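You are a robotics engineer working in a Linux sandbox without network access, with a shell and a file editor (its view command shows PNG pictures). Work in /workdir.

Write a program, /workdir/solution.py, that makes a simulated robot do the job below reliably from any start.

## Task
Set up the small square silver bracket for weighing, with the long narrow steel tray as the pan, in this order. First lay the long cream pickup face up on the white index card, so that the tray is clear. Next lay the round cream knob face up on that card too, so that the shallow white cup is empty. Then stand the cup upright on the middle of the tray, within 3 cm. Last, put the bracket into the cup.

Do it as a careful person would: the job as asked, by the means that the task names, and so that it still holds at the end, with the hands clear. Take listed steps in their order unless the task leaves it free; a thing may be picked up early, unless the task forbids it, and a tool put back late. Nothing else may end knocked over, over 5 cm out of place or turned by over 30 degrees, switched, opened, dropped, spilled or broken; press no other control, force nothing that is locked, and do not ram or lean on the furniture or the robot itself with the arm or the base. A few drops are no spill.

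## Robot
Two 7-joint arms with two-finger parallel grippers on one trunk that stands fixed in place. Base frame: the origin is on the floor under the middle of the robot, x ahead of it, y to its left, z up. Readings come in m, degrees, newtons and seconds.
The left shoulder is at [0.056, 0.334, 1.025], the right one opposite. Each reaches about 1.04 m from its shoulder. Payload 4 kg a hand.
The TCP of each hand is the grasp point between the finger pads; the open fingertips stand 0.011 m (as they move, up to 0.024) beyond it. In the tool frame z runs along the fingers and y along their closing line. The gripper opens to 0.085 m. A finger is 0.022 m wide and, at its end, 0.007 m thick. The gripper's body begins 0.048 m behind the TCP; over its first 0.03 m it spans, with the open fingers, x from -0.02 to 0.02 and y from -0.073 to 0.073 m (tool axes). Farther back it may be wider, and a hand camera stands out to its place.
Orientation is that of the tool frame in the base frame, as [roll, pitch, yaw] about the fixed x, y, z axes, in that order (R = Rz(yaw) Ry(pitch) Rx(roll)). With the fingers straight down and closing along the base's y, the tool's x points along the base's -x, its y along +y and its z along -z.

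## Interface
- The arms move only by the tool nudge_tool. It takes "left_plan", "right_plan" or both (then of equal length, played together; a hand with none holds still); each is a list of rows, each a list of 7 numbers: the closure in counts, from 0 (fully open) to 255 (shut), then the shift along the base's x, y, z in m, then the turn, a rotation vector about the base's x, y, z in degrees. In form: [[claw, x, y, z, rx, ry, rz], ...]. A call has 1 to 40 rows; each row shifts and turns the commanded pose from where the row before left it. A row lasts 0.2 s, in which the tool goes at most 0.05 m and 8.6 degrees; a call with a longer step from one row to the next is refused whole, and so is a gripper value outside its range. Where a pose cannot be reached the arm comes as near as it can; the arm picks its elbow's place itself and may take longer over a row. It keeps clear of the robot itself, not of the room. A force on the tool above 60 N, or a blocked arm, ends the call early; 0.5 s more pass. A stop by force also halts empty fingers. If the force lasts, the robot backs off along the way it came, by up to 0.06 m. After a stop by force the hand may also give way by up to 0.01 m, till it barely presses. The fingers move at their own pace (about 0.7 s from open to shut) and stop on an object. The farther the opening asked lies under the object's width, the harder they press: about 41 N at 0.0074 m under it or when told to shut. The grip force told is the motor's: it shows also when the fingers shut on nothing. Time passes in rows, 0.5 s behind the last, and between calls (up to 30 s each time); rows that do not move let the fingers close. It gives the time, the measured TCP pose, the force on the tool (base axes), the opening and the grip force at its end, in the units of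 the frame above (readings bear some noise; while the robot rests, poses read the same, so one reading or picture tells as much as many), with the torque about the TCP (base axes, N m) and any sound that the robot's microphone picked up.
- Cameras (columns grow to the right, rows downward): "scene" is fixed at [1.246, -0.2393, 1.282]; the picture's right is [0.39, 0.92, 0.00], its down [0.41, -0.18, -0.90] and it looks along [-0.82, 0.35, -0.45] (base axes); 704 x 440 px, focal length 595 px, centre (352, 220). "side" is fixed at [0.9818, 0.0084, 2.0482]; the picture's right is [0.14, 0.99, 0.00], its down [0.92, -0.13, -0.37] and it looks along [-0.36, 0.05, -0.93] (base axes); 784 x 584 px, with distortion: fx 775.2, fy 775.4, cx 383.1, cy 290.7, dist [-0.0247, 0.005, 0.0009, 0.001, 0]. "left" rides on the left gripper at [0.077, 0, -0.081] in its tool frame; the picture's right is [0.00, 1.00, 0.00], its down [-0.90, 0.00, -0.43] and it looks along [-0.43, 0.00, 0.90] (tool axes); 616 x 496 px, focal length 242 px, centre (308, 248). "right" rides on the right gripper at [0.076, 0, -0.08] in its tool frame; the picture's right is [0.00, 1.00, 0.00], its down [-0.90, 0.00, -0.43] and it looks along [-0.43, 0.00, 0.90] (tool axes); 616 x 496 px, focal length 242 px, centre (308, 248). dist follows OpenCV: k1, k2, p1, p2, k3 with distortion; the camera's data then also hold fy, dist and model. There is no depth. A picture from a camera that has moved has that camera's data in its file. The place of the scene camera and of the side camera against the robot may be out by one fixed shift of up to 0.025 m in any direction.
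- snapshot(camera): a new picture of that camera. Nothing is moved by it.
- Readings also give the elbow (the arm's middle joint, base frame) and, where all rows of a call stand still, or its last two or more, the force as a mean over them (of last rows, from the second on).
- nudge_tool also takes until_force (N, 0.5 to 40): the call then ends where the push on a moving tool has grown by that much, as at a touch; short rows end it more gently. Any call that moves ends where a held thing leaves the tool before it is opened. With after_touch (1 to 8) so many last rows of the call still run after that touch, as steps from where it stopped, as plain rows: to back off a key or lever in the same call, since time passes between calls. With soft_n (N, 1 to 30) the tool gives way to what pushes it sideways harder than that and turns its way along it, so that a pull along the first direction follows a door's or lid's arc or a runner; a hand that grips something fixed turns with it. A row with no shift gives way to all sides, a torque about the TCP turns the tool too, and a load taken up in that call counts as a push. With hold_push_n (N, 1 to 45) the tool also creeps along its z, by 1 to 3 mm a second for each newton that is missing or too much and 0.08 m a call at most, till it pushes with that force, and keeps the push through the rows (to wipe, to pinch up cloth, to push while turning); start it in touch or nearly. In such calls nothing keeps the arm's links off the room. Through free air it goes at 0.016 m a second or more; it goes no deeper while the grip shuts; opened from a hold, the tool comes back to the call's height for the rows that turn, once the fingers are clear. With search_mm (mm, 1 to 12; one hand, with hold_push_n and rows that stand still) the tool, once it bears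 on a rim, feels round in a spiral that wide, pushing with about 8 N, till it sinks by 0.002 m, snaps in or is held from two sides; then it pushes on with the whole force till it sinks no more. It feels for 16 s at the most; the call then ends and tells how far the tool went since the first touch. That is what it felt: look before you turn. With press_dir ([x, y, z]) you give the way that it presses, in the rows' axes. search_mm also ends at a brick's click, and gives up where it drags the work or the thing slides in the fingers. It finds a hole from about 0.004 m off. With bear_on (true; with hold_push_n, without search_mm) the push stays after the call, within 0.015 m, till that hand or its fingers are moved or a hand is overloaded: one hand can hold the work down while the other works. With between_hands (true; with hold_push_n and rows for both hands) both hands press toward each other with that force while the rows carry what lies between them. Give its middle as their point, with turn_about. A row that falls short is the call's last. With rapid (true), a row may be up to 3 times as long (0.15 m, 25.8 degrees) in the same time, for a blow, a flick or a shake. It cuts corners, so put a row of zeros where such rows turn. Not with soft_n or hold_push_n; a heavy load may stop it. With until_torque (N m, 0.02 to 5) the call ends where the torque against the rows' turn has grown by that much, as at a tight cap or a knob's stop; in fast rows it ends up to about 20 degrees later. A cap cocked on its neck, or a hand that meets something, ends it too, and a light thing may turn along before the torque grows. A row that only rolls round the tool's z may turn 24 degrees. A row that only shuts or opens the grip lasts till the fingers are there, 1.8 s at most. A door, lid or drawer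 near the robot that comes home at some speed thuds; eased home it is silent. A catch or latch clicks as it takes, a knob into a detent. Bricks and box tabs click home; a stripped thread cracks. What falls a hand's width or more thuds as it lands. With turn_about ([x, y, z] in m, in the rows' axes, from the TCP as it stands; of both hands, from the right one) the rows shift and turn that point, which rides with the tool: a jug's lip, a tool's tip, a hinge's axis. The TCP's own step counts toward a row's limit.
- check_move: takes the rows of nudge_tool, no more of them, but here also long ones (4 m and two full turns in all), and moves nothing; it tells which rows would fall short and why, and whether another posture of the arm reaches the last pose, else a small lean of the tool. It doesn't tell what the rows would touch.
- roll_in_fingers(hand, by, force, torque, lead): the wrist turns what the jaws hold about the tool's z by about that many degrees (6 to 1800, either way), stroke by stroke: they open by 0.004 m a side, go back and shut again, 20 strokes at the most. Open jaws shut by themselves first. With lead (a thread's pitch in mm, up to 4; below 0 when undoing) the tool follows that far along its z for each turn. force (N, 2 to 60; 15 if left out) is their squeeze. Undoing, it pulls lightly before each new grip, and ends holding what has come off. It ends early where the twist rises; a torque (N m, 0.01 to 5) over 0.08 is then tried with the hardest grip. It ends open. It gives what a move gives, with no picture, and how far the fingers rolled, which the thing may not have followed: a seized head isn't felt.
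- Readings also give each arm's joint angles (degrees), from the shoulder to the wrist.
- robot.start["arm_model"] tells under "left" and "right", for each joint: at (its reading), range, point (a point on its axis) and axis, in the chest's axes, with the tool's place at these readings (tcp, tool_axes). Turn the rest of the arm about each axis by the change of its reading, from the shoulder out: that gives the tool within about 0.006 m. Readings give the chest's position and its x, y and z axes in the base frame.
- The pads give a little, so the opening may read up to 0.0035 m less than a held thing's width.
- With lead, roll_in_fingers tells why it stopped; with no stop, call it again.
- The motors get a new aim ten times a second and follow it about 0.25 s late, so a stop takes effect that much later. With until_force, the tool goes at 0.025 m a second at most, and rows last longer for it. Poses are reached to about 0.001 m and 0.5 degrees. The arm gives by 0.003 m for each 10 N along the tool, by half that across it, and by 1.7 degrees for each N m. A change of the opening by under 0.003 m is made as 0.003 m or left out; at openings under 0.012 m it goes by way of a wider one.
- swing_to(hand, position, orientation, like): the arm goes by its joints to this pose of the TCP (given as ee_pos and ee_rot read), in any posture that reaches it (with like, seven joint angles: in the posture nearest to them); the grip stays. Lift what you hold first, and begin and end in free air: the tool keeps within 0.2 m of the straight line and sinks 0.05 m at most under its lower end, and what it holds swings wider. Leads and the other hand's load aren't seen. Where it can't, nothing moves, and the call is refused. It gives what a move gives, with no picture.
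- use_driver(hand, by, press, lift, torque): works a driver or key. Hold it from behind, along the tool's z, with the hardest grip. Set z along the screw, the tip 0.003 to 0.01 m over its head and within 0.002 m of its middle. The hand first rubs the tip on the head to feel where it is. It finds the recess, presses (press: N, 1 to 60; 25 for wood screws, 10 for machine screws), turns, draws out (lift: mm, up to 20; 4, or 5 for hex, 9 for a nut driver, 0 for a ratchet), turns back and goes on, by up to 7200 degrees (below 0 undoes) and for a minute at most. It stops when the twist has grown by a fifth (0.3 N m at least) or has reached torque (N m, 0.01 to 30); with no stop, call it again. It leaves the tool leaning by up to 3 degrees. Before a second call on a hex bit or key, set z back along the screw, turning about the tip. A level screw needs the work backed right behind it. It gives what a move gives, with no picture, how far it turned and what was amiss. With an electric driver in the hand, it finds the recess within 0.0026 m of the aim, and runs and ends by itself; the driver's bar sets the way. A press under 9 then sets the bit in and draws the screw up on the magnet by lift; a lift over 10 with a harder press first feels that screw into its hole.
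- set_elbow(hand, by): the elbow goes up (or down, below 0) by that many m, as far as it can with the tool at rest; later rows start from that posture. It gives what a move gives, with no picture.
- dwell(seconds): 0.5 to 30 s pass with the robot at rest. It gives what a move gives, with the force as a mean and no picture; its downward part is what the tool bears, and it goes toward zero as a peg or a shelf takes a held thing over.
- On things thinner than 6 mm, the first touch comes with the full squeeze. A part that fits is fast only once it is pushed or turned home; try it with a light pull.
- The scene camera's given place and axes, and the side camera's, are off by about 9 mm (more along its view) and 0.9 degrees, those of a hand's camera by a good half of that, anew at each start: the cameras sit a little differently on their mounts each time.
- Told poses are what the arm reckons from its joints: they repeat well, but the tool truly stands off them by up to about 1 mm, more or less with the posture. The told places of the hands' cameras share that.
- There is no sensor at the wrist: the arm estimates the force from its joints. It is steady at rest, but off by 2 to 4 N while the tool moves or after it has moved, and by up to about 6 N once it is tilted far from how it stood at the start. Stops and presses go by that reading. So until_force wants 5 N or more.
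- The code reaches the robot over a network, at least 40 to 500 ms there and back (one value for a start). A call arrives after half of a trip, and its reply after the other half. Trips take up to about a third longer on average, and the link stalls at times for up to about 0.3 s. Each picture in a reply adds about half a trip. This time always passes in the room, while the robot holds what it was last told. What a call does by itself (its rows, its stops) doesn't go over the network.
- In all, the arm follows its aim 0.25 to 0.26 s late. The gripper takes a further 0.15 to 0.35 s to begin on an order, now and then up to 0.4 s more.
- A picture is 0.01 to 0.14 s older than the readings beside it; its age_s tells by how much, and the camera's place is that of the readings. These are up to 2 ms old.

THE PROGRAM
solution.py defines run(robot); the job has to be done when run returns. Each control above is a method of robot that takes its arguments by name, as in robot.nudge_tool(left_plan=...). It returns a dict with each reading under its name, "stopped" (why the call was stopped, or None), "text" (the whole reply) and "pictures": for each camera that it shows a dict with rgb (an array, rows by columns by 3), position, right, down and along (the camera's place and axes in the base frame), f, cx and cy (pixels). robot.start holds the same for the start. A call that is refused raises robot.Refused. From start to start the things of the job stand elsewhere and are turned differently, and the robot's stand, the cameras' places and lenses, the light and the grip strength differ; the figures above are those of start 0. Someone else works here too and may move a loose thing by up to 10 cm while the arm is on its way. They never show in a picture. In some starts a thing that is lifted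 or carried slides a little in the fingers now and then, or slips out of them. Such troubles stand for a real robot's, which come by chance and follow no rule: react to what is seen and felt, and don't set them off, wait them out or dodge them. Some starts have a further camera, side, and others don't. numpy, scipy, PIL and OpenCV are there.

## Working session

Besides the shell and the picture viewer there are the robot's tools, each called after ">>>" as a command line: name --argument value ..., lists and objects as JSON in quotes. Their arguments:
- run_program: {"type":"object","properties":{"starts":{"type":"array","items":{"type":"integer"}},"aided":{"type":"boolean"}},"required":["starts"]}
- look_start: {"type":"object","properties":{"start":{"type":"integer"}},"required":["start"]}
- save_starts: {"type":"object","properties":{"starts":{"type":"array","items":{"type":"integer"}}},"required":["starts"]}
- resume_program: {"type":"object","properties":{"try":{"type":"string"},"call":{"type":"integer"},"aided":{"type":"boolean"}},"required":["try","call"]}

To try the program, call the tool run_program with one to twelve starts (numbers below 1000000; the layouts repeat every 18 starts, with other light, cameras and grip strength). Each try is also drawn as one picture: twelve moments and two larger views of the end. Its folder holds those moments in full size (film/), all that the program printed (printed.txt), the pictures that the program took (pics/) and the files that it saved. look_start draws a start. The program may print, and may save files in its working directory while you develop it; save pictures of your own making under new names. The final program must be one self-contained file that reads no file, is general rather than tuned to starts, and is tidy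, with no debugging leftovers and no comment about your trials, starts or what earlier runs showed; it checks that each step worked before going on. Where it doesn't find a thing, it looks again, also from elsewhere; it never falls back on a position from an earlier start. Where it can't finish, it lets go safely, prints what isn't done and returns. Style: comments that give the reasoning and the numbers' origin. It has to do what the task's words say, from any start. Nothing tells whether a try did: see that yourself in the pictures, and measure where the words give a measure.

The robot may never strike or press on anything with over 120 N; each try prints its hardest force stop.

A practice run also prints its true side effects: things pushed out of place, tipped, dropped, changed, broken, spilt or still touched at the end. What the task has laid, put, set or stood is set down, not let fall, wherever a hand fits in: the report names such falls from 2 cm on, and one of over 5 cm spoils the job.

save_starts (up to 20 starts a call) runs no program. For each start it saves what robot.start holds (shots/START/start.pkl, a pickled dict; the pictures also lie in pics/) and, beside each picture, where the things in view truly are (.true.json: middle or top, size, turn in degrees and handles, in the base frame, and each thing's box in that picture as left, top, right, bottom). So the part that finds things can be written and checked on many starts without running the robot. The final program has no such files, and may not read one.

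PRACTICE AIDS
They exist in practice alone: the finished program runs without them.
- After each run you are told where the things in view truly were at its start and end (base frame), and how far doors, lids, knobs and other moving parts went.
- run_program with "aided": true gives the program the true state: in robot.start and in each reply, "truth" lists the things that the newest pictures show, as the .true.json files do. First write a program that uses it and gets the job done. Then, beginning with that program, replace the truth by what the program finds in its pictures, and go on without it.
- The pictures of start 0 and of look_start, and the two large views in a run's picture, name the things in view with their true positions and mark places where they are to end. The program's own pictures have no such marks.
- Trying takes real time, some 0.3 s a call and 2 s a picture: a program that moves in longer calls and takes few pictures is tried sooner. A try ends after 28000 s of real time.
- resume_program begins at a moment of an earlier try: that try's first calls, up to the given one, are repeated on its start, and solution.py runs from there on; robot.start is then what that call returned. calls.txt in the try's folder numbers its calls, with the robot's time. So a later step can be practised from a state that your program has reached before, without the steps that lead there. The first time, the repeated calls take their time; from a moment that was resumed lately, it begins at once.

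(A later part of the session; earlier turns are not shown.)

>>> run_program --starts '[6018,6019,6020,6021,6022,6023,6024,6025,6026,6027,6028,6029]' --aided false

```text
start 6018: the program ran to its end; ended at 266 s after 111 calls; force stops 0; side effects: none; picture: runs/052_start6018/film.png
truly, at the start (base frame, m): cream spare pickup middle [0.649, 0.132, 0.811], turned 87.0 degrees; white index card middle [0.655, -0.24, 0.8], turned -90.0 degrees; control knob middle [0.675, 0.28, 0.81], turned -90.0 degrees; white parts cup middle [0.675, 0.28, 0.815], turned -90.0 degrees; steel iron tray top [0.655, 0.03, 0.804], turned -90.0 degrees; jack bracket middle [0.723, -0.275, 0.802], turned 116.0 degrees; nine volt battery middle [0.755, -0.222, 0.808], turned -90.0 degrees; steel iron tray middle [0.655, 0.03, 0.806], turned -90.0 degrees
truly, at the end (base frame, m): cream spare pickup middle [0.67, -0.232, 0.808], turned 90.0 degrees; white index card middle [0.655, -0.24, 0.8], turned -90.0 degrees; control knob middle [0.637, -0.205, 0.806], turned -112.0 degrees; white parts cup middle [0.655, 0.034, 0.827], turned -84.0 degrees; steel iron tray top [0.655, 0.03, 0.804], turned -90.0 degrees; jack bracket middle [0.653, 0.033, 0.818], turned 122.0 degrees; nine volt battery middle [0.755, -0.222, 0.808], turned -90.0 degrees
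truly, parts that move: third tuning peg turns from 0 (shut) to 360 (open) degrees: 0 at the start, 0 to 0 on the way, 0 at the end; second tuning peg turns from 0 (shut) to 360 (open) degrees: 0 at the start, 0 to 0 on the way, 0 at the end; third string post turns from 0 (shut) to 360 (open) degrees: 0 at the start, 0 to 0 on the way, 0 at the end; second string post turns from 0 (shut) to 360 (open) degrees: 0 at the start, 0 to 0 on the way, 0 at the end; first tuning peg turns from 0 (shut) to 360 (open) degrees: 0 at the start, 0 to 0 on the way, 0 at the end; first string post turns from 0 (shut) to 360 (open) degrees: 0 at the start, 0 to 0 on the way, 0 at the end; fourth string post turns from 0 (shut) to 360 (open) degrees: -0 at the start, -0 to -0 on the way, -0 at the end; fifth string post turns from 0 (shut) to 360 (open) degrees: -0 at the start, -0 to -0 on the way, -0 at the end
All four steps are done.

start 6019: the program ran to its end; ended at 263 s after 105 calls; force stops 0; side effects: none; picture: runs/052_start6019/film.png
truly, at the start (base frame, m): cream spare pickup middle [0.655, 0.084, 0.811], turned 93.0 degrees; white index card middle [0.655, -0.19, 0.8], turned -90.0 degrees; control knob middle [0.675, 0.33, 0.81], turned -90.0 degrees; white parts cup middle [0.675, 0.33, 0.815], turned -90.0 degrees; steel iron tray top [0.655, 0.08, 0.804], turned -90.0 degrees; jack bracket middle [0.802, -0.131, 0.802], turned 77.0 degrees; steel iron tray middle [0.655, 0.08, 0.806], turned -90.0 degrees
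truly, at the end (base frame, m): cream spare pickup middle [0.669, -0.184, 0.808], turned 89.0 degrees; white index card middle [0.655, -0.19, 0.8], turned -90.0 degrees; control knob middle [0.638, -0.154, 0.806], turned -99.0 degrees; white parts cup middle [0.655, 0.076, 0.827], turned -90.0 degrees; steel iron tray top [0.655, 0.08, 0.804], turned -90.0 degrees; jack bracket middle [0.655, 0.076, 0.818], turned 124.0 degrees
truly, parts that move: third tuning peg turns from 0 (shut) to 360 (open) degrees: 0 at the start, 0 to 0 on the way, 0 at the end; third string post turns from 0 (shut) to 360 (open) degrees: 0 at the start, 0 to 0 on the way, 0 at the end; second tuning peg turns from 0 (shut) to 360 (open) degrees: 0 at the start, 0 to 0 on the way, 0 at the end; second string post turns from 0 (shut) to 360 (open) degrees: 0 at the start, 0 to 0 on the way, 0 at the end; first tuning peg turns from 0 (shut) to 360 (open) degrees: 0 at the start, 0 to 0 on the way, 0 at the end; first string post turns from 0 (shut) to 360 (open) degrees: 0 at the start, 0 to 0 on the way, 0 at the end; fifth string post turns from 0 (shut) to 360 (open) degrees: -0 at the start, -0 to -0 on the way, -0 at the end; sixth string post turns from 0 (shut) to 360 (open) degrees: -0 at the start, -0 to -0 on the way, -0 at the end
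All four steps are done.

start 6020: the program ran to its end; ended at 269 s after 112 calls; force stops 0; side effects: none; picture: runs/052_start6020/film.png
truly, at the start (base frame, m): cream spare pickup middle [0.755, 0.0, 0.811], turned -90.0 degrees; white index card middle [0.755, -0.19, 0.8], turned -90.0 degrees; control knob middle [0.775, 0.33, 0.81], turned -90.0 degrees; white parts cup middle [0.775, 0.33, 0.815], turned -90.0 degrees; steel iron tray top [0.755, 0.08, 0.804], turned -90.0 degrees; jack bracket middle [0.858, 0.135, 0.802], turned -42.0 degrees; steel iron tray middle [0.755, 0.08, 0.806], turned -90.0 degrees
truly, at the end (base frame, m): cream spare pickup middle [0.769, -0.198, 0.808], turned -91.0 degrees; white index card middle [0.755, -0.19, 0.8], turned -90.0 degrees; control knob middle [0.737, -0.151, 0.806], turned -125.0 degrees; white parts cup middle [0.755, 0.084, 0.827], turned -89.0 degrees; steel iron tray top [0.755, 0.08, 0.804], turned -90.0 degrees; jack bracket middle [0.752, 0.085, 0.818], turned -20.0 degrees
truly, parts that move: ink pad lid turns from 0 (shut) to 115 (open) degrees: -0 at the start, -0 to -0 on the way, -0 at the end
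All four steps are done.

start 6021: the program ran to its end; ended at 398 s after 161 calls; force stops 0; side effects: none; picture: runs/052_start6021/film.png
truly, at the start (base frame, m): cream spare pickup middle [0.702, -0.056, 0.811], turned -115.0 degrees; white index card middle [0.705, -0.24, 0.8], turned -90.0 degrees; control knob middle [0.725, 0.28, 0.81], turned -90.0 degrees; white parts cup middle [0.725, 0.28, 0.815], turned -90.0 degrees; steel iron tray top [0.705, 0.03, 0.804], turned -90.0 degrees; jack bracket middle [0.789, -0.335, 0.802], turned -93.0 degrees; steel iron tray middle [0.705, 0.03, 0.806], turned -90.0 degrees
truly, at the end (base frame, m): cream spare pickup middle [0.737, -0.306, 0.808], turned -91.0 degrees; white index card middle [0.725, -0.315, 0.8], turned -90.0 degrees; control knob middle [0.706, -0.329, 0.806], turned -134.0 degrees; white parts cup middle [0.702, 0.033, 0.827], turned -85.0 degrees; steel iron tray top [0.705, 0.03, 0.804], turned -90.0 degrees; jack bracket middle [0.702, 0.033, 0.818], turned -61.0 degrees
truly, parts that move: third tuning peg turns from 0 (shut) to 360 (open) degrees: 0 at the start, 0 to 0 on the way, 0 at the end; second tuning peg turns from 0 (shut) to 360 (open) degrees: 0 at the start, 0 to 0 on the way, 0 at the end; third string post turns from 0 (shut) to 360 (open) degrees: 0 at the start, 0 to 0 on the way, 0 at the end; second string post turns from 0 (shut) to 360 (open) degrees: 0 at the start, 0 to 0 on the way, 0 at the end; first tuning peg turns from 0 (shut) to 360 (open) degrees: 0 at the start, 0 to 0 on the way, 0 at the end; first string post turns from 0 (shut) to 360 (open) degrees: 0 at the start, 0 to 0 on the way, 0 at the end; fifth string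 post turns from 0 (shut) to 360 (open) degrees: -0 at the start, -0 to -0 on the way, -0 at the end; fourth string post turns from 0 (shut) to 360 (open) degrees: -0 at the start, -0 to -0 on the way, -0 at the end
Looking again: the card is not seen where it was
All four steps are done.

start 6022: the program ran to its end; ended at 295 s after 110 calls; force stops 0; side effects: none; picture: runs/052_start6022/film.png
truly, at the start (base frame, m): cream spare pickup middle [0.658, 0.064, 0.811], turned 61.0 degrees; white index card middle [0.655, -0.19, 0.8], turned -90.0 degrees; control knob middle [0.675, 0.33, 0.81], turned -90.0 degrees; white parts cup middle [0.675, 0.33, 0.815], turned -90.0 degrees; steel iron tray top [0.655, 0.08, 0.804], turned -90.0 degrees; jack bracket middle [0.779, 0.132, 0.802], turned 34.0 degrees; steel iron tray middle [0.655, 0.08, 0.806], turned -90.0 degrees; nine volt battery middle [0.755, -0.172, 0.808], turned -90.0 degrees
truly, at the end (base frame, m): cream spare pickup middle [0.669, -0.182, 0.808], turned 90.0 degrees; white index card middle [0.655, -0.19, 0.8], turned -90.0 degrees; control knob middle [0.639, -0.151, 0.806], turned -118.0 degrees; white parts cup middle [0.654, 0.077, 0.827], turned -90.0 degrees; steel iron tray top [0.655, 0.08, 0.804], turned -90.0 degrees; jack bracket middle [0.654, 0.077, 0.818], turned 67.0 degrees
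truly, parts that move: third tuning peg turns from 0 (shut) to 360 (open) degrees: 0 at the start, 0 to 0 on the way, 0 at the end; second tuning peg turns from 0 (shut) to 360 (open) degrees: 0 at the start, 0 to 0 on the way, 0 at the end; third string post turns from 0 (shut) to 360 (open) degrees: 0 at the start, 0 to 0 on the way, 0 at the end; second string post turns from 0 (shut) to 360 (open) degrees: 0 at the start, 0 to 0 on the way, 0 at the end; first tuning peg turns from 0 (shut) to 360 (open) degrees: 0 at the start, 0 to 0 on the way, 0 at the end; ink pad lid turns from 0 (shut) to 115 (open) degrees: -0 at the start, -0 to -0 on the way, -0 at the end
All four steps are done.

start 6023: the program ran to its end; ended at 301 s after 111 calls; force stops 0; side effects: none; picture: runs/052_start6023/film.png
truly, at the start (base frame, m): cream spare pickup middle [0.655, -0.05, 0.811], turned -90.0 degrees; white index card middle [0.655, -0.24, 0.8], turned -90.0 degrees; control knob middle [0.675, 0.28, 0.81], turned -90.0 degrees; white parts cup middle [0.675, 0.28, 0.815], turned -90.0 degrees; steel iron tray top [0.655, 0.03, 0.804], turned -90.0 degrees; jack bracket middle [0.815, -0.241, 0.802], turned -30.0 degrees; steel iron tray middle [0.655, 0.03, 0.806], turned -90.0 degrees
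truly, at the end (base frame, m): cream spare pickup middle [0.669, -0.234, 0.808], turned -90.0 degrees; white index card middle [0.655, -0.24, 0.8], turned -90.0 degrees; control knob middle [0.636, -0.206, 0.806], turned -113.0 degrees; white parts cup middle [0.654, 0.033, 0.827], turned -86.0 degrees; steel iron tray top [0.655, 0.03, 0.804], turned -90.0 degrees; jack bracket middle [0.655, 0.032, 0.818], turned -57.0 degrees; nine volt battery middle [0.755, -0.222, 0.808], turned -90.0 degrees
truly, parts that move: third tuning peg turns from 0 (shut) to 360 (open) degrees: 0 at the start, 0 to 0 on the way, 0 at the end; second tuning peg turns from 0 (shut) to 360 (open) degrees: 0 at the start, 0 to 0 on the way, 0 at the end; first tuning peg turns from 0 (shut) to 360 (open) degrees: 0 at the start, 0 to 0 on the way, 0 at the end; third string post turns from 0 (shut) to 360 (open) degrees: 0 at the start, 0 to 0 on the way, 0 at the end; second string post turns from 0 (shut) to 360 (open) degrees: 0 at the start, 0 to 0 on the way, 0 at the end; ink pad lid turns from 0 (shut) to 115 (open) degrees: -0 at the start, -0 to -0 on the way, -0 at the end
All four steps are done.

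start 6024: the program ran to its end; ended at 407 s after 183 calls; force stops 0; side effects: none; picture: runs/052_start6024/film.png
truly, at the start (base frame, m): cream spare pickup middle [0.602, -0.129, 0.811], turned 118.0 degrees; white index card middle [0.605, -0.34, 0.8], turned -90.0 degrees; control knob middle [0.625, 0.18, 0.81], turned -90.0 degrees; white parts cup middle [0.625, 0.18, 0.815], turned -90.0 degrees; steel iron tray top [0.605, -0.07, 0.804], turned -90.0 degrees; jack bracket middle [0.693, -0.178, 0.802], turned 53.0 degrees; nine volt battery middle [0.705, -0.322, 0.808], turned -90.0 degrees; steel iron tray middle [0.605, -0.07, 0.806], turned -90.0 degrees
truly, at the end (base frame, m): cream spare pickup middle [0.618, -0.35, 0.808], turned -90.0 degrees; white index card middle [0.605, -0.34, 0.8], turned -90.0 degrees; control knob middle [0.586, -0.34, 0.806], turned -143.0 degrees; white parts cup middle [0.606, -0.068, 0.827], turned -75.0 degrees; steel iron tray top [0.605, -0.07, 0.804], turned -90.0 degrees; jack bracket middle [0.603, -0.069, 0.818], turned 116.0 degrees; nine volt battery middle [0.705, -0.322, 0.808], turned -90.0 degrees
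truly, parts that move: third tuning peg turns from 0 (shut) to 360 (open) degrees: 0 at the start, 0 to 0 on the way, 0 at the end; second tuning peg turns from 0 (shut) to 360 (open) degrees: 0 at the start, 0 to 0 on the way, 0 at the end; first tuning peg turns from 0 (shut) to 360 (open) degrees: 0 at the start, 0 to 0 on the way, 0 at the end; third string post turns from 0 (shut) to 360 (open) degrees: 0 at the start, 0 to 0 on the way, 0 at the end; sixth string post turns from 0 (shut) to 360 (open) degrees: -0 at the start, -0 to -0 on the way, -0 at the end; second string post turns from 0 (shut) to 360 (open) degrees: 0 at the start, 0 to 0 on the way, 0 at the end; first string post turns from 0 (shut) to 360 (open) degrees: 0 at the start, 0 to 0 on the way, 0 at the end; fifth string post turns from 0 (shut) to 360 (open) degrees: -0 at the start, -0 to -0 on the way, -0 at the end
Looking again: stopped in row 4 (right hand): the held thing left the tool; the commanded pose is now the measured one
Looking again: stopped in row 7 (right hand): the held thing left the tool; the commanded pose is now the measured one
All four steps are done.

start 6025: the program ran to its end; ended at 320 s after 140 calls; force stops 0; side effects: none; picture: runs/052_start6025/film.png
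truly, at the start (base frame, m): cream spare pickup middle [0.596, 0.119, 0.811], turned -81.0 degrees; white index card middle [0.605, -0.14, 0.8], turned -90.0 degrees; control knob middle [0.625, 0.38, 0.81], turned -90.0 degrees; white parts cup middle [0.625, 0.38, 0.815], turned -90.0 degrees; steel iron tray top [0.605, 0.13, 0.804], turned -90.0 degrees; jack bracket middle [0.768, 0.14, 0.802], turned 25.0 degrees; steel iron tray middle [0.605, 0.13, 0.806], turned -90.0 degrees
truly, at the end (base frame, m): cream spare pickup middle [0.618, -0.134, 0.808], turned -90.0 degrees; white index card middle [0.605, -0.14, 0.8], turned -90.0 degrees; control knob middle [0.588, -0.132, 0.806], turned -104.0 degrees; white parts cup middle [0.603, 0.126, 0.827], turned -93.0 degrees; steel iron tray top [0.605, 0.13, 0.804], turned -90.0 degrees; jack bracket middle [0.603, 0.126, 0.818], turned 69.0 degrees; steel iron tray middle [0.605, 0.13, 0.806], turned -90.0 degrees; ink pad lid middle [0.835, -0.465, 0.814], turned to -0.0 degrees (shut 0.0, open 115.0)
truly, parts that move: third tuning peg turns from 0 (shut) to 360 (open) degrees: 0 at the start, 0 to 0 on the way, 0 at the end; third string post turns from 0 (shut) to 360 (open) degrees: 0 at the start, 0 to 0 on the way, 0 at the end; second tuning peg turns from 0 (shut) to 360 (open) degrees: 0 at the start, 0 to 0 on the way, 0 at the end; second string post turns from 0 (shut) to 360 (open) degrees: 0 at the start, 0 to 0 on the way, 0 at the end; ink pad lid turns from 0 (shut) to 115 (open) degrees: -0 at the start, -0 to -0 on the way, -0 at the end; first tuning peg turns from 0 (shut) to 360 (open) degrees: 0 at the start, 0 to 0 on the way, 0 at the end; first string post turns from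 0 (shut) to 360 (open) degrees: 0 at the start, 0 to 0 on the way, 0 at the end; fourth string post turns from 0 (shut) to 360 (open) degrees: -0 at the start, -0 to -0 on the way, -0 at the end
Looking again: stopped in row 7 (right hand): the held thing left the tool; the commanded pose is now the measured one
All four steps are done.

start 6026: the program ran to its end; ended at 285 s after 111 calls; force stops 0; side effects: none; picture: runs/052_start6026/film.png
truly, at the start (base frame, m): cream spare pickup middle [0.705, 0.0, 0.811], turned -90.0 degrees; white index card middle [0.705, -0.19, 0.8], turned -90.0 degrees; control knob middle [0.725, 0.33, 0.81], turned -90.0 degrees; white parts cup middle [0.725, 0.33, 0.815], turned -90.0 degrees; steel iron tray top [0.705, 0.08, 0.804], turned -90.0 degrees; jack bracket middle [0.739, -0.28, 0.802], turned -61.0 degrees; steel iron tray middle [0.705, 0.08, 0.806], turned -90.0 degrees
truly, at the end (base frame, m): cream spare pickup middle [0.72, -0.182, 0.808], turned -90.0 degrees; white index card middle [0.705, -0.19, 0.8], turned -90.0 degrees; control knob middle [0.687, -0.156, 0.806], turned -112.0 degrees; white parts cup middle [0.707, 0.082, 0.827], turned -88.0 degrees; steel iron tray top [0.705, 0.08, 0.804], turned -90.0 degrees; jack bracket middle [0.706, 0.082, 0.818], turned -58.0 degrees
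truly, parts that move: third tuning peg turns from 0 (shut) to 360 (open) degrees: 0 at the start, 0 to 0 on the way, 0 at the end; second tuning peg turns from 0 (shut) to 360 (open) degrees: 0 at the start, 0 to 0 on the way, 0 at the end; third string post turns from 0 (shut) to 360 (open) degrees: 0 at the start, 0 to 0 on the way, 0 at the end; ink pad lid turns from 0 (shut) to 115 (open) degrees: -0 at the start, -0 to -0 on the way, -0 at the end; sixth string post turns from 0 (shut) to 360 (open) degrees: -0 at the start, -0 to -0 on the way, -0 at the end; sixth tuning peg turns from 0 (shut) to 360 (open) degrees: -0 at the start, -0 to -0 on the way, -0 at the end
All four steps are done.

start 6027: the program ran to its end; ended at 299 s after 126 calls; force stops 0; side effects: none; picture: runs/052_start6027/film.png
truly, at the start (base frame, m): cream spare pickup middle [0.668, 0.128, 0.811], turned -90.0 degrees; white index card middle [0.655, -0.19, 0.8], turned -90.0 degrees; control knob middle [0.675, 0.33, 0.81], turned -90.0 degrees; white parts cup middle [0.675, 0.33, 0.815], turned -90.0 degrees; steel iron tray top [0.655, 0.08, 0.804], turned -90.0 degrees; jack bracket middle [0.745, 0.102, 0.802], turned 60.0 degrees; steel iron tray middle [0.655, 0.08, 0.806], turned -90.0 degrees
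truly, at the end (base frame, m): cream spare pickup middle [0.642, -0.185, 0.808], turned -80.0 degrees; white index card middle [0.655, -0.19, 0.8], turned -90.0 degrees; control knob middle [0.671, -0.154, 0.806], turned -98.0 degrees; white parts cup middle [0.655, 0.077, 0.827], turned -92.0 degrees; steel iron tray top [0.655, 0.08, 0.804], turned -90.0 degrees; jack bracket middle [0.655, 0.079, 0.818], turned 68.0 degrees
truly, parts that move: third tuning peg turns from 0 (shut) to 360 (open) degrees: 0 at the start, 0 to 0 on the way, 0 at the end; second tuning peg turns from 0 (shut) to 360 (open) degrees: 0 at the start, 0 to 0 on the way, 0 at the end; third string post turns from 0 (shut) to 360 (open) degrees: 0 at the start, 0 to 0 on the way, 0 at the end; second string post turns from 0 (shut) to 360 (open) degrees: 0 at the start, 0 to 0 on the way, 0 at the end; first tuning peg turns from 0 (shut) to 360 (open) degrees: 0 at the start, 0 to 0 on the way, 0 at the end; ink pad lid turns from 0 (shut) to 115 (open) degrees: -0 at the start, -0 to -0 on the way, -0 at the end; first string post turns from 0 (shut) to 360 (open) degrees: 0 at the start, 0 to 0 on the way, 0 at the end; fourth string post turns from 0 (shut) to 360 (open) degrees: -0 at the start, -0 to -0 on the way, -0 at the end
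Looking again: the pickup has been moved
All four steps are done.

start 6028: the program ran to its end; ended at 300 s after 131 calls; force stops 0; side effects: none; picture: runs/052_start6028/film.png
truly, at the start (base frame, m): cream spare pickup middle [0.537, -0.002, 0.811], turned 82.0 degrees; white index card middle [0.555, -0.19, 0.8], turned -90.0 degrees; control knob middle [0.575, 0.33, 0.81], turned -90.0 degrees; white parts cup middle [0.575, 0.33, 0.815], turned -90.0 degrees; steel iron tray top [0.555, 0.08, 0.804], turned -90.0 degrees; jack bracket middle [0.697, 0.149, 0.802], turned -54.0 degrees; nine volt battery middle [0.655, -0.172, 0.808], turned -90.0 degrees; steel iron tray middle [0.555, 0.08, 0.806], turned -90.0 degrees
truly, at the end (base frame, m): cream spare pickup middle [0.569, -0.184, 0.808], turned 89.0 degrees; white index card middle [0.555, -0.19, 0.8], turned -90.0 degrees; control knob middle [0.538, -0.166, 0.806], turned -91.0 degrees; white parts cup middle [0.555, 0.076, 0.827], turned -90.0 degrees; steel iron tray top [0.555, 0.08, 0.804], turned -90.0 degrees; jack bracket middle [0.554, 0.076, 0.818], turned -117.0 degrees; nine volt battery middle [0.655, -0.172, 0.808], turned -90.0 degrees; rubber stamp middle [0.8, -0.41, 0.839], turned -90.0 degrees; ink pad lid middle [0.785, -0.515, 0.814], turned to -0.0 degrees (shut 0.0, open 115.0); black ink pad middle [0.787, -0.515, 0.806], turned -90.0 degrees; first tuning peg middle [0.849, 0.435, 0.833], turned to 0.0 degrees (shut 0.0, open 360.0); second tuning peg middle [0.849, 0.401, 0.833], turned to 0.0 degrees (shut 0.0, open 360.0); steel iron tray middle [0.555, 0.08, 0.806], turned -90.0 degrees; third tuning peg middle [0.849, 0.367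, 0.833], turned to 0.0 degrees (shut 0.0, open 360.0)
truly, parts that move: third tuning peg turns from 0 (shut) to 360 (open) degrees: 0 at the start, 0 to 0 on the way, 0 at the end; second tuning peg turns from 0 (shut) to 360 (open) degrees: 0 at the start, 0 to 0 on the way, 0 at the end; first tuning peg turns from 0 (shut) to 360 (open) degrees: 0 at the start, 0 to 0 on the way, 0 at the end; ink pad lid turns from 0 (shut) to 115 (open) degrees: -0 at the start, -0 to -0 on the way, -0 at the end; third string post turns from 0 (shut) to 360 (open) degrees: 0 at the start, 0 to 0 on the way, 0 at the end; second string post turns from 0 (shut) to 360 (open) degrees: 0 at the start, 0 to 0 on the way, 0 at the end; sixth string post turns from 0 (shut) to 360 (open) degrees: -0 at the start, -0 to -0 on the way, -0 at the end; fifth string post turns from 0 (shut) to 360 (open) degrees: -0 at the start, -0 to -0 on the way, -0 at the end
Looking again: the bracket has been moved
All four steps are done.

start 6029: the program ran to its end; ended at 303 s after 112 calls; force stops 0; side effects: none; picture: runs/052_start6029/film.png
truly, at the start (base frame, m): cream spare pickup middle [0.713, 0.229, 0.811], turned 84.0 degrees; white index card middle [0.705, -0.14, 0.8], turned -90.0 degrees; control knob middle [0.725, 0.38, 0.81], turned -90.0 degrees; white parts cup middle [0.725, 0.38, 0.815], turned -90.0 degrees; steel iron tray top [0.705, 0.13, 0.804], turned -90.0 degrees; jack bracket middle [0.643, -0.07, 0.802], turned -40.0 degrees; steel iron tray middle [0.705, 0.13, 0.806], turned -90.0 degrees; nine volt battery middle [0.805, -0.122, 0.808], turned -90.0 degrees
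truly, at the end (base frame, m): cream spare pickup middle [0.69, -0.133, 0.808], turned 89.0 degrees; white index card middle [0.705, -0.14, 0.8], turned -90.0 degrees; control knob middle [0.723, -0.119, 0.806], turned -98.0 degrees; white parts cup middle [0.705, 0.131, 0.827], turned -92.0 degrees; steel iron tray top [0.705, 0.13, 0.804], turned -90.0 degrees; jack bracket middle [0.705, 0.131, 0.818], turned -54.0 degrees
truly, parts that move: ink pad lid turns from 0 (shut) to 115 (open) degrees: -0 at the start, -0 to -0 on the way, -0 at the end; third tuning peg turns from 0 (shut) to 360 (open) degrees: 0 at the start, 0 to 0 on the way, 0 at the end; third string post turns from 0 (shut) to 360 (open) degrees: 0 at the start, 0 to 0 on the way, 0 at the end; second tuning peg turns from 0 (shut) to 360 (open) degrees: 0 at the start, 0 to 0 on the way, 0 at the end; first tuning peg turns from 0 (shut) to 360 (open) degrees: 0 at the start, 0 to 0 on the way, 0 at the end; second string post turns from 0 (shut) to 360 (open) degrees: 0 at the start, 0 to 0 on the way, 0 at the end
All four steps are done.
```

View /workdir/runs/052_start6024/film.png

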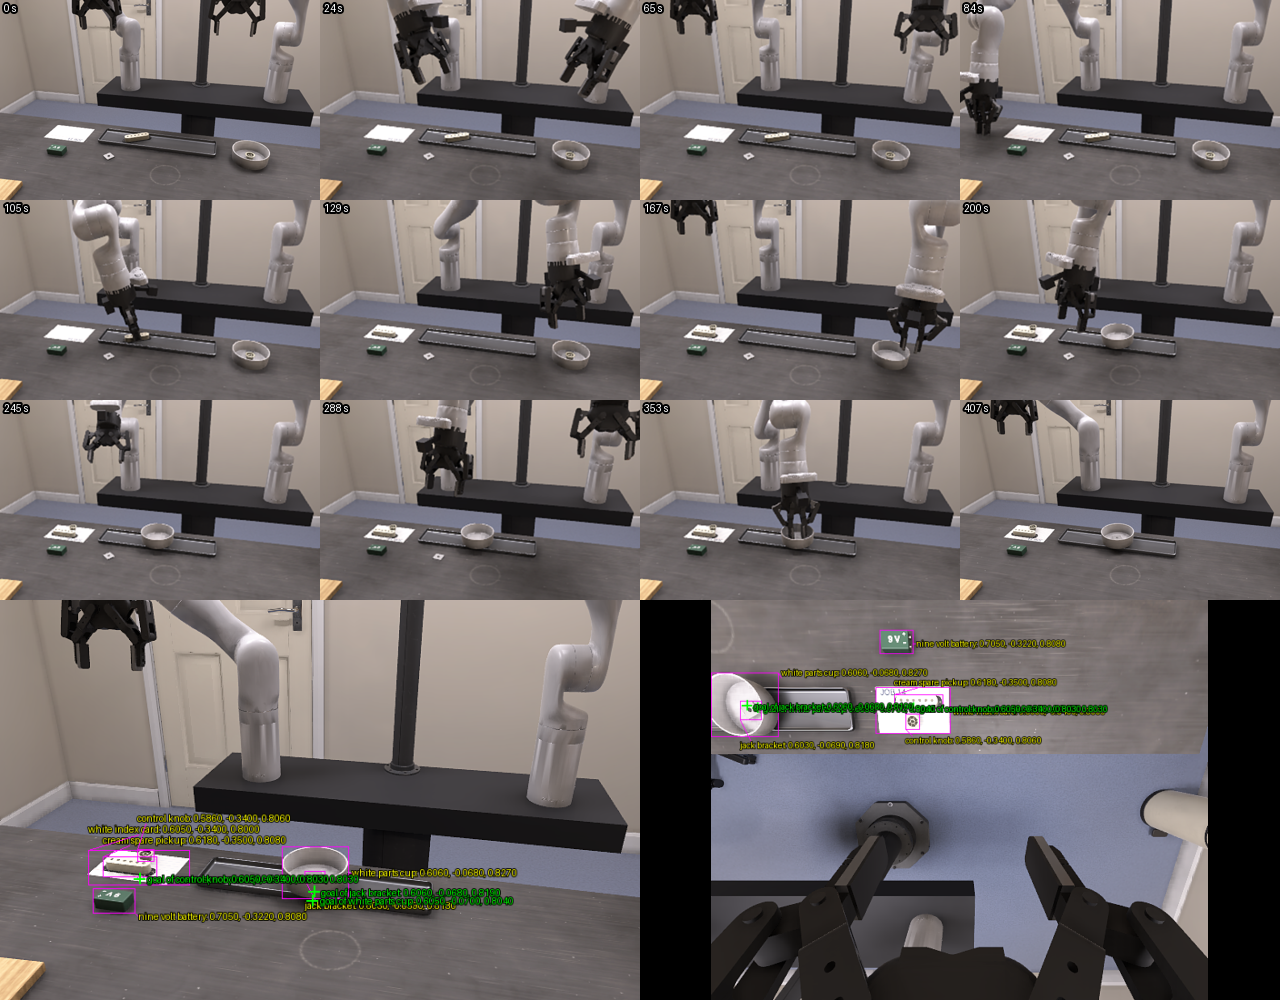

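View /workdir/runs/052_start6021/film.png

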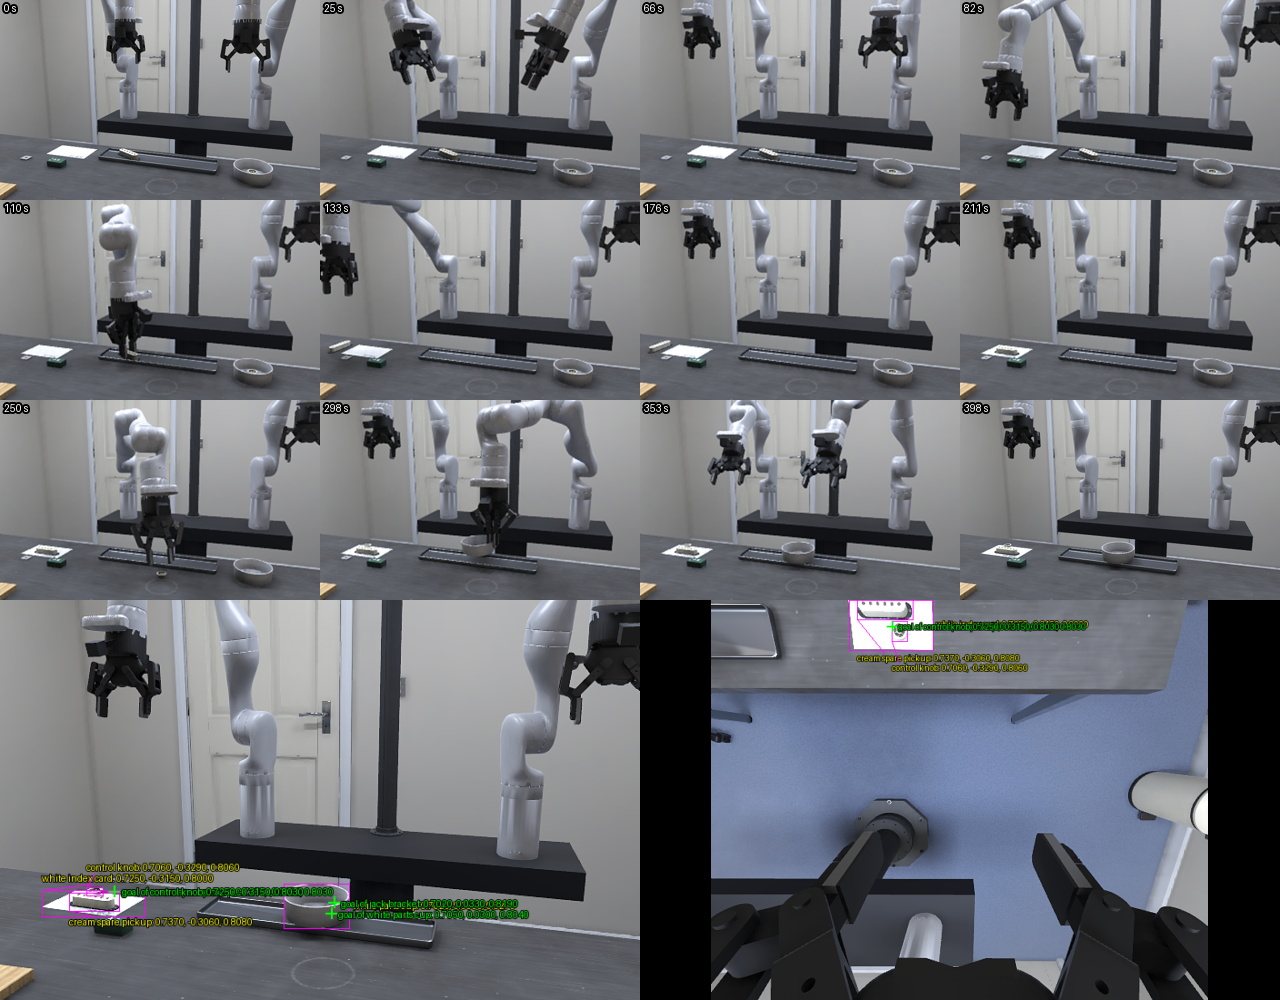

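```bash
cd /workdir; ls runs/052_start6024 runs/052_start6024/film; cat runs/052_start6024/calls.txt | cut -c1-150 | sed -n 1,190p | awk 'NR>40' | head -150
```

```text
runs/052_start6024:
calls.txt
film
film.png
pics
printed.txt
solution.py

runs/052_start6024/film:
00_0s.png
01_24s.png
02_65s.png
03_84s.png
04_105s.png
05_129s.png
06_167s.png
07_200s.png
08_245s.png
09_288s.png
10_353s.png
11_407s.png
41 115.3 s snapshot
42 118.4 s nudge_tool
43 120.1 s nudge_tool
44 122.2 s nudge_tool
45 124.2 s nudge_tool
46 124.4 s snapshot
47 129.3 s nudge_tool
48 129.5 s snapshot
49 131.0 s nudge_tool
50 132.3 s nudge_tool
51 132.5 s snapshot
52 138.4 s nudge_tool
53 140.6 s nudge_tool
54 148.7 s nudge_tool
55 148.8 s snapshot
56 153.5 s nudge_tool
57 155.2 s nudge_tool
58 157.3 s nudge_tool
59 159.4 s nudge_tool
60 159.5 s snapshot
61 161.9 s nudge_tool
62 164.3 s nudge_tool
63 164.5 s snapshot
64 166.7 s nudge_tool
65 168.0 s nudge_tool
66 168.1 s snapshot
67 173.1 s nudge_tool
68 175.0 s nudge_tool
69 179.9 s nudge_tool
70 180.1 s snapshot
71 186.2 s nudge_tool
72 187.9 s nudge_tool
73 189.9 s nudge_tool
74 191.8 s nudge_tool
75 191.9 s snapshot
76 196.3 s nudge_tool
77 200.0 s nudge_tool
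78 200.1 s snapshot
79 202.9 s nudge_tool
80 204.2 s nudge_tool
81 204.3 s snapshot
82 208.4 s nudge_tool
83 209.2 s nudge_tool
84 211.4 s nudge_tool
85 212.8 s nudge_tool
86 214.2 s nudge_tool
87 216.3 s nudge_tool
88 218.4 s nudge_tool
89 220.1 s nudge_tool
90 223.4 s swing_to
91 225.9 s swing_to
92 226.8 s swing_to
93 227.7 s swing_to
94 229.3 s nudge_tool
95 229.5 s snapshot
96 229.8 s snapshot
97 231.3 s nudge_tool
98 231.5 s snapshot
99 231.8 s snapshot
100 245.5 s nudge_tool
101 247.1 s nudge_tool
102 247.3 s snapshot
103 248.7 s nudge_tool
104 248.9 s snapshot
105 250.9 s nudge_tool
106 251.0 s snapshot
107 255.0 s nudge_tool
108 255.2 s snapshot
109 256.6 s nudge_tool
110 256.8 s snapshot
111 258.7 s nudge_tool
112 258.9 s snapshot
113 266.1 s nudge_tool
114 266.3 s snapshot
115 268.1 s nudge_tool
116 269.4 s nudge_tool
117 269.6 s snapshot
118 273.7 s nudge_tool
119 274.6 s nudge_tool
120 276.8 s nudge_tool
121 278.8 s nudge_tool
122 280.3 s nudge_tool
123 282.4 s nudge_tool
124 284.4 s nudge_tool
125 285.9 s nudge_tool
126 288.4 s swing_to
127 291.8 s swing_to
128 293.4 s swing_to
129 294.3 s swing_to
130 296.0 s nudge_tool
131 296.1 s snapshot
132 296.5 s snapshot
133 298.0 s nudge_tool
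134 298.2 s snapshot
135 298.4 s snapshot
136 311.8 s nudge_tool
137 313.5 s nudge_tool
138 313.8 s snapshot
139 315.4 s nudge_tool
140 315.5 s snapshot
141 317.4 s nudge_tool
142 317.6 s snapshot
143 321.7 s nudge_tool
144 321.9 s snapshot
145 323.4 s nudge_tool
146 323.6 s snapshot
147 325.5 s nudge_tool
148 325.6 s snapshot
149 332.9 s nudge_tool
150 333.0 s snapshot
151 335.6 s nudge_tool
152 336.9 s nudge_tool
153 337.0 s snapshot
154 341.1 s nudge_tool
155 342.0 s nudge_tool
156 344.4 s nudge_tool
157 347.8 s nudge_tool
158 348.0 s snapshot
159 353.2 s nudge_tool
160 354.9 s nudge_tool
161 357.8 s nudge_tool
162 359.9 s nudge_tool
163 360.0 s snapshot
164 363.6 s nudge_tool
165 363.8 s snapshot
166 364.1 s snapshot
167 366.5 s nudge_tool
168 366.7 s snapshot
169 367.0 s snapshot
170 381.7 s nudge_tool
171 385.1 s nudge_tool
172 385.3 s snapshot
173 386.6 s nudge_tool
174 386.8 s snapshot
175 390.0 s nudge_tool
176 390.2 s snapshot
177 395.5 s nudge_tool
178 395.6 s snapshot
179 397.0 s nudge_tool
180 397.2 s snapshot
181 400.4 s nudge_tool
182 400.6 s snapshot
183 406.6 s nudge_tool
```

```bash
cd /workdir && cat src/c_find.py
```

```text
# ------------------------------------------------------------------ the things

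# Measured sizes. Each thing's own x runs along its longer side.
CARD_HALF = np.array([0.0635, 0.038])
TRAY_HALF, TRAY_HEIGHT, TRAY_FLOOR, TRAY_WALL = np.array([0.165, 0.035]), 0.012, 0.004, 0.006
CUP_RADIUS, CUP_HEIGHT, CUP_FLOOR, CUP_WALL = 0.0455, 0.030, 0.004, 0.003
PICKUP_HALF, COVER_HALF, PICKUP_HEIGHT = np.array([0.042, 0.0105]), np.array([0.035, 0.009]), 0.015
KNOB_RADIUS, KNOB_HEIGHT = 0.012, 0.012
BRACKET_HALF, BRACKET_HEIGHT = np.array([0.012, 0.0107]), 0.0035

KINDS = ("card", "tray", "cup", "pickup", "knob", "bracket")    # vessels before their contents
# A thing's form is its kind, unless it has fallen over. Turning it once leads to the next
# form. On its side, the knob has its face toward its +x and the pickup toward its +y.
FALLEN = {"tipped pickup": "pickup", "tipped knob": "knob", "upturned knob": "tipped knob"}
ROUND = ("cup", "knob", "upturned knob")

# Half size and corner radius of each form's footprint, and its height.
SHAPES = {"card": (CARD_HALF, 0.0, 0.0), "tray": (TRAY_HALF, 0.005, TRAY_HEIGHT),
          "cup": (CUP_RADIUS, CUP_RADIUS, CUP_HEIGHT),
          "pickup": (PICKUP_HALF, PICKUP_HALF[1], PICKUP_HEIGHT),
          "tipped pickup": (np.array([PICKUP_HALF[0], PICKUP_HEIGHT / 2]), 0.0, 2 * PICKUP_HALF[1]),
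          "knob": (KNOB_RADIUS, KNOB_RADIUS, KNOB_HEIGHT),
          "upturned knob": (KNOB_RADIUS, KNOB_RADIUS, KNOB_HEIGHT),
          "tipped knob": (KNOB_RADIUS, KNOB_RADIUS, 2 * KNOB_RADIUS),
          "bracket": (BRACKET_HALF, 0.0, BRACKET_HEIGHT)}


def kind_of(form):
    return form.split()[-1]


def period(form):
    """The turn after which a form that is not round looks the same again."""
    return 360 if form in FALLEN else 180


@dataclass(frozen=True, eq=False)
class Thing:
    form: str
    xy: np.ndarray
    yaw: float
    base: float             # height of its underside
    score: float = 0.0      # the share of its outline that the pictures bear out
    seen: float = 0.0       # and the share that was in sight

    @property
    def kind(self):
        return kind_of(self.form)

    @property
    def rating(self):
        """The score, with what is out of sight counting only half against it."""
        return 2 * self.score / (1 + self.seen)

    @property
    def top(self):
        return self.base + SHAPES[self.form][2]

    def local(self, xy):
        return (np.asarray(xy) - self.xy) @ turn2(self.yaw)

    def world(self, xy):
        return self.xy + np.asarray(xy) @ turn2(self.yaw).T

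    def outside(self, xy):
        """How far points lie outside its footprint; below 0 within it."""
        half, corner, _ = SHAPES[self.form]
        over = np.abs(self.local(xy)) - half + corner
        return np.linalg.norm(np.maximum(over, 0), axis=-1) + np.minimum(over.max(-1), 0) - corner

    def off_solid(self, xy):
        """Like outside(), but of a vessel only the wall is in the way."""
        distance = self.outside(xy)
        wall = {"tray": TRAY_WALL, "cup": CUP_WALL}.get(self.kind)
        return distance if wall is None else np.maximum(distance, -distance - wall)

    def rim(self, margin=0.0):
        """Points around its footprint's corners."""
        half, corner, _ = SHAPES[self.form]
        angles = np.radians(np.arange(7.5, 360, 15))
        ways = np.column_stack([np.cos(angles), np.sin(angles)])
        return self.world(np.sign(ways) * (half - corner) + ways * (corner + margin))

    def hull(self, margin=0.0):
        return np.vstack([at_height(self.rim(margin), z) for z in (self.base, self.top)])


def edge(points, normals, z, weight, sure):
    """Part of an outline, as rows of four complex numbers: the point (x + iy),
    its height, and what it asks of the two layers of edge_field(). The weight is
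    above 0 where the inside is the brighter side, and `sure` tells how far that
    can be relied on; for the rest, any edge that runs the right way will do."""
    return np.column_stack([points, np.full(len(points), z),
                            normals * weight * sure / len(points),
                            normals ** 2 * abs(weight) * (1 - sure) / len(points)])


def spun(edges, yaw):
    return edges * np.exp(1j * math.radians(yaw) * np.array([1, 0, 1, 2]))


def flat(values):
    """Complex numbers as pairs of reals along the last axis, for OpenCV."""
    return np.ascontiguousarray(values, np.complex64).view(np.float32)


def mirrored(edges):
    """Edges and their twins half a turn away, sharing their weight."""
    return np.vstack([edges, spun(edges, 180)]) * [1, 1, 0.5, 0.5]


def arc(radius, z, weight, sure=1.0, middle=0.0, span=360.0):
    count = max(8, int(radius * math.radians(span) / 0.002))
    normals = np.exp(1j * np.radians(span * ((np.arange(count) + 0.5) / count - 0.5)))
    return edge(middle + radius * normals, normals, z, weight, sure)


def line(start, end, z, weight, sure=1.0):
    """A straight edge, with the inside on its left."""
    count = max(6, int(abs(end - start) / 0.002))
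    normal = -1j * (end - start) / abs(end - start)
    return edge(np.linspace(start, end, count), np.full(count, normal), z, weight, sure)


def sides(half, z, weight, sure=1.0, corner=0.0, ends=False):
    """The two long sides of a rectangle, or its two ends, short of the corners."""
    (along, across), normal = (half[::-1], 1) if ends else (half, 1j)
    start, end = (normal * complex(across, sign * (along - corner)) for sign in (-1, 1))
    return mirrored(line(start, end, z, weight, sure))


def hoop(along, radius, weight, sure=0.0, lower=False):
    """The upper or lower half of a circle around the axis of a knob on its side.
    That axis rises by 14 degrees toward the skirt, at +x, and is 10 mm up midway.
    Heights are rounded to 3 mm, so that few planes have to be drawn."""
    sin, cos = math.sin(math.radians(14)), math.cos(math.radians(14))
    angles = np.radians(np.linspace(-84, 84, 12) + 180 * lower)
    up, aside = np.cos(angles), np.sin(angles)
    normals = -up + 1j * sin * aside
    return edge(along * cos - radius * (sin * up - 1j * aside), normals / abs(normals),
                3 * np.round((0.01 + along * sin + radius * cos * up) / 3, 3), weight, sure)


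def outline(*edges):
    edges = np.vstack(edges)
    edges[:, 2:] /= np.abs(edges[:, 2:]).sum()
    return edges


# The ends of long things weigh more than their length would give them, or any
# straight edge would pass for them. Bare metal is brighter or darker than what
# lies beside it, depending on what it mirrors.
OUTLINES = {
    "card": outline(sides(CARD_HALF, 0, 1), sides(CARD_HALF, 0, 1, ends=True)),
    # The rolled rim shines as a line 3 mm wide, and the floor is lighter than the wall.
    "tray": outline(*[sides(TRAY_HALF - inset, z, weight * share, 1.0, 0.008, ends)
                      for inset, z, weight in ((0, TRAY_HEIGHT, 1), (0.003, TRAY_HEIGHT, -0.6),
                                               (TRAY_WALL, TRAY_FLOOR, 0.7))
                      for ends, share in ((False, 1), (True, 0.6))]),
    "cup": outline(arc(CUP_RADIUS + 0.0004, CUP_HEIGHT, 1, 0.5),
                   arc(CUP_RADIUS - CUP_WALL, CUP_HEIGHT, -0.7)),
    # A cream cover with six poles, 10.4 mm apart, on a black plate with two ears.
    "pickup": outline(
        sides(COVER_HALF, PICKUP_HEIGHT, 0.8, 0.3, corner=COVER_HALF[1]),
        mirrored(arc(0.0093, PICKUP_HEIGHT, 1, 0.3, 0.026, 180)),
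        *[arc(0.0024, PICKUP_HEIGHT, -0.1, 0.3, 0.0104 * (k - 2.5)) for k in range(6)],
        mirrored(arc(0.0105, 0.001, -0.7, 1.0, 0.032, 160))),
    # The black plate's foot, its ears and its joint with the cover; the cover's ends and face.
    "tipped pickup": outline(line(-0.034 - 0.0085j, 0.034 - 0.0085j, 0.001, -1),
                             line(-0.036 - 0.005j, -0.041 - 0.005j, 0.017, -0.3),
                             line(0.041 - 0.005j, 0.036 - 0.005j, 0.017, -0.3),
                             line(-0.033 - 0.0042j, 0.033 - 0.0042j, 0.019, 1),
                             line(0.035 - 0.004j, 0.035 + 0.007j, 0.01, 0.8, 0.3),
                             line(-0.035 + 0.007j, -0.035 - 0.004j, 0.01, 0.8, 0.3),
                             line(0.031 + 0.0085j, -0.031 + 0.0085j, 0.017, 0.8, 0.3)),
    # The knob's face as it lies in the cup: skirt, dark hollow, socket and bore.
    "knob": outline(arc(KNOB_RADIUS, KNOB_HEIGHT, 0.5, 0.3), arc(0.0084, KNOB_HEIGHT, -1),
                    arc(0.0048, KNOB_HEIGHT, 0.5), arc(0.002, KNOB_HEIGHT, -0.3)),
    "upturned knob": outline(arc(KNOB_RADIUS, 0.001, 1, 0.0), arc(0.0083, KNOB_HEIGHT, 1, 0.7)),
    # Its two flanks, the cap, the skirt's back, the dark hollow and the skirt's foot.
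    "tipped knob": outline(line(-0.0058 - 0.0085j, 0.0035 - 0.0098j, 0.009, 1, 0.0),
                           line(0.0035 + 0.0098j, -0.0058 + 0.0085j, 0.009, 1, 0.0),
                           hoop(-0.006, 0.0083, 1), hoop(0.0042, KNOB_RADIUS, 1),
                           hoop(0.006, 0.0095, -1, 1.0), hoop(0.006, KNOB_RADIUS, 0.6, lower=True)),
    "bracket": outline(sides(BRACKET_HALF, BRACKET_HEIGHT, 1, 0.3, 0.002),
                       sides(BRACKET_HALF, BRACKET_HEIGHT, 1, 0.3, 0.002, ends=True),
                       arc(0.003, BRACKET_HEIGHT, -1.4)),
}


def edge_field(views, grid, z):
    """The edges on the plane at height z, in two complex layers of size up to 1:
    the way in which it gets darker, and the way across any edge of brightness or
    colour, its angle doubled so that both senses agree. Also how well each cell is
    seen. Near views count more in the mean, and burnt-out places hardly at all."""
    total, weights = np.zeros(grid.shape + (2,), np.complex64), np.zeros(grid.shape, np.float32)
    seen = np.zeros(grid.shape, np.float32)
    for view in views:
        tones, valid = view.from_above(grid, z, view.tones)
        if not valid.any():
            continue
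        tones = blur(tones, max(0.5, 0.0005 / grid.cell))
        along_x, along_y = np.gradient(tones[..., :2], grid.cell, axis=(0, 1))
        slopes = along_x + 1j * along_y
        darker, across = -slopes[..., 0], (slopes ** 2).sum(2)
        # An edge counts half at 4 % a millimetre, well over the bench's grain.
        darker /= np.abs(darker) + 40
        across /= np.abs(across) + 40 * np.sqrt(np.abs(across)) + 1e-6
        weight = valid * (1 - 0.9 * tones[..., 2]) / (
            ((grid.points - view.eye[:2]) ** 2).sum(2) + (view.eye[2] - z) ** 2)
        total += np.dstack([darker, across]) * weight[..., None]
        weights += weight
        seen = np.maximum(seen, valid * (1 - 0.5 * tones[..., 2]))
    return total / np.maximum(weights, 1e-6)[..., None], seen


def levels(form):
    """An outline's edges, height by height."""
    edges = OUTLINES[form]
    return {z: edges[edges[:, 1] == z] for z in np.unique(edges[:, 1].real)}


def candidates(form, views, base, middle, half_size):
    """The three best (xy, yaw) of an outline, tried at every cell and turn."""
    radius = np.abs(OUTLINES[form][:, 0]).max()
    cell = 0.001 if form == "tipped knob" else 0.0015 if radius < 0.05 else 0.002
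    pad = int(radius / cell) + 2
    grid = Grid(middle, np.add(half_size, pad * cell), cell)
    fields = [(edges, flat(edge_field(views, grid, base + z)[0]))
              for z, edges in levels(form).items()]
    # Between two turns that are tried, the outline's far end moves by two cells.
    yaws = [0.0] if form in ROUND else np.arange(0, period(form), math.degrees(2 * cell / radius))
    best, best_yaw = -1.0, 0.0
    for yaw in yaws:
        score = 0.0
        for edges, field in fields:
            edges = spun(edges, yaw)
            cells = np.rint(flat(edges[:, :1]) / cell).astype(int) + pad
            kernel = np.zeros((2 * pad + 1, 2 * pad + 1, 4), np.float32)
            np.add.at(kernel, tuple(cells.T), flat(edges[:, 2:]))
            score = score + cv2.matchTemplate(field, kernel, cv2.TM_CCORR)
        best_yaw, best = np.where(score > best, yaw, best_yaw), np.maximum(score, best)
    found = []
    for _ in range(3):
        r, c = np.unravel_index(best.argmax(), best.shape)
        found.append((grid.place((r + pad, c + pad)), float(best_yaw[r, c])))
        best[max(r - 3, 0):r + 4, max(c - 3, 0):c + 4] = -1
    return found


def fitted(form, views, base, xy, yaw):
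    """The outline settled onto the pictures' edges from a pose near the right one."""
    points = spun(OUTLINES[form], yaw)[:, :1]
    grid = Grid(xy, np.abs(flat(points)).max(0) + 0.012, 0.0005)
    fields = []
    for z, edges in levels(form).items():
        field, seen = edge_field(views, grid, base + z)
        fields.append((edges, flat(field), seen))

    def pose(step):     # each of the three steps moves the outline by about a millimetre
        turned = 0.0 if form in ROUND else math.degrees(0.001 * step[2] / np.abs(points).max())
        return xy + 0.001 * step[:2], yaw + turned

    def fit(step):
        (place, angle), score, share = pose(step), 0.0, 0.0
        for edges, field, seen in fields:
            edges = spun(edges, angle)
            cells = (place + flat(edges[:, :1]) - grid.origin) / grid.cell
            cells = cells[None, :, ::-1].astype(np.float32)
            score += (cv2.remap(field, cells, None, cv2.INTER_LINEAR)[0] * flat(edges[:, 2:])).sum()
            share += cv2.remap(seen, cells, None, cv2.INTER_LINEAR)[0] @ np.abs(edges[:, 2:]).sum(1)
        return score, share

    step = minimize(lambda step: -fit(step)[0], np.zeros(3), method="Nelder-Mead",
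                    options={"initial_simplex": np.vstack([np.zeros(3), np.eye(3)]),
                             "xatol": 0.05, "fatol": 1e-3}).x
    return Thing(form, *pose(step), base, *fit(step))
```

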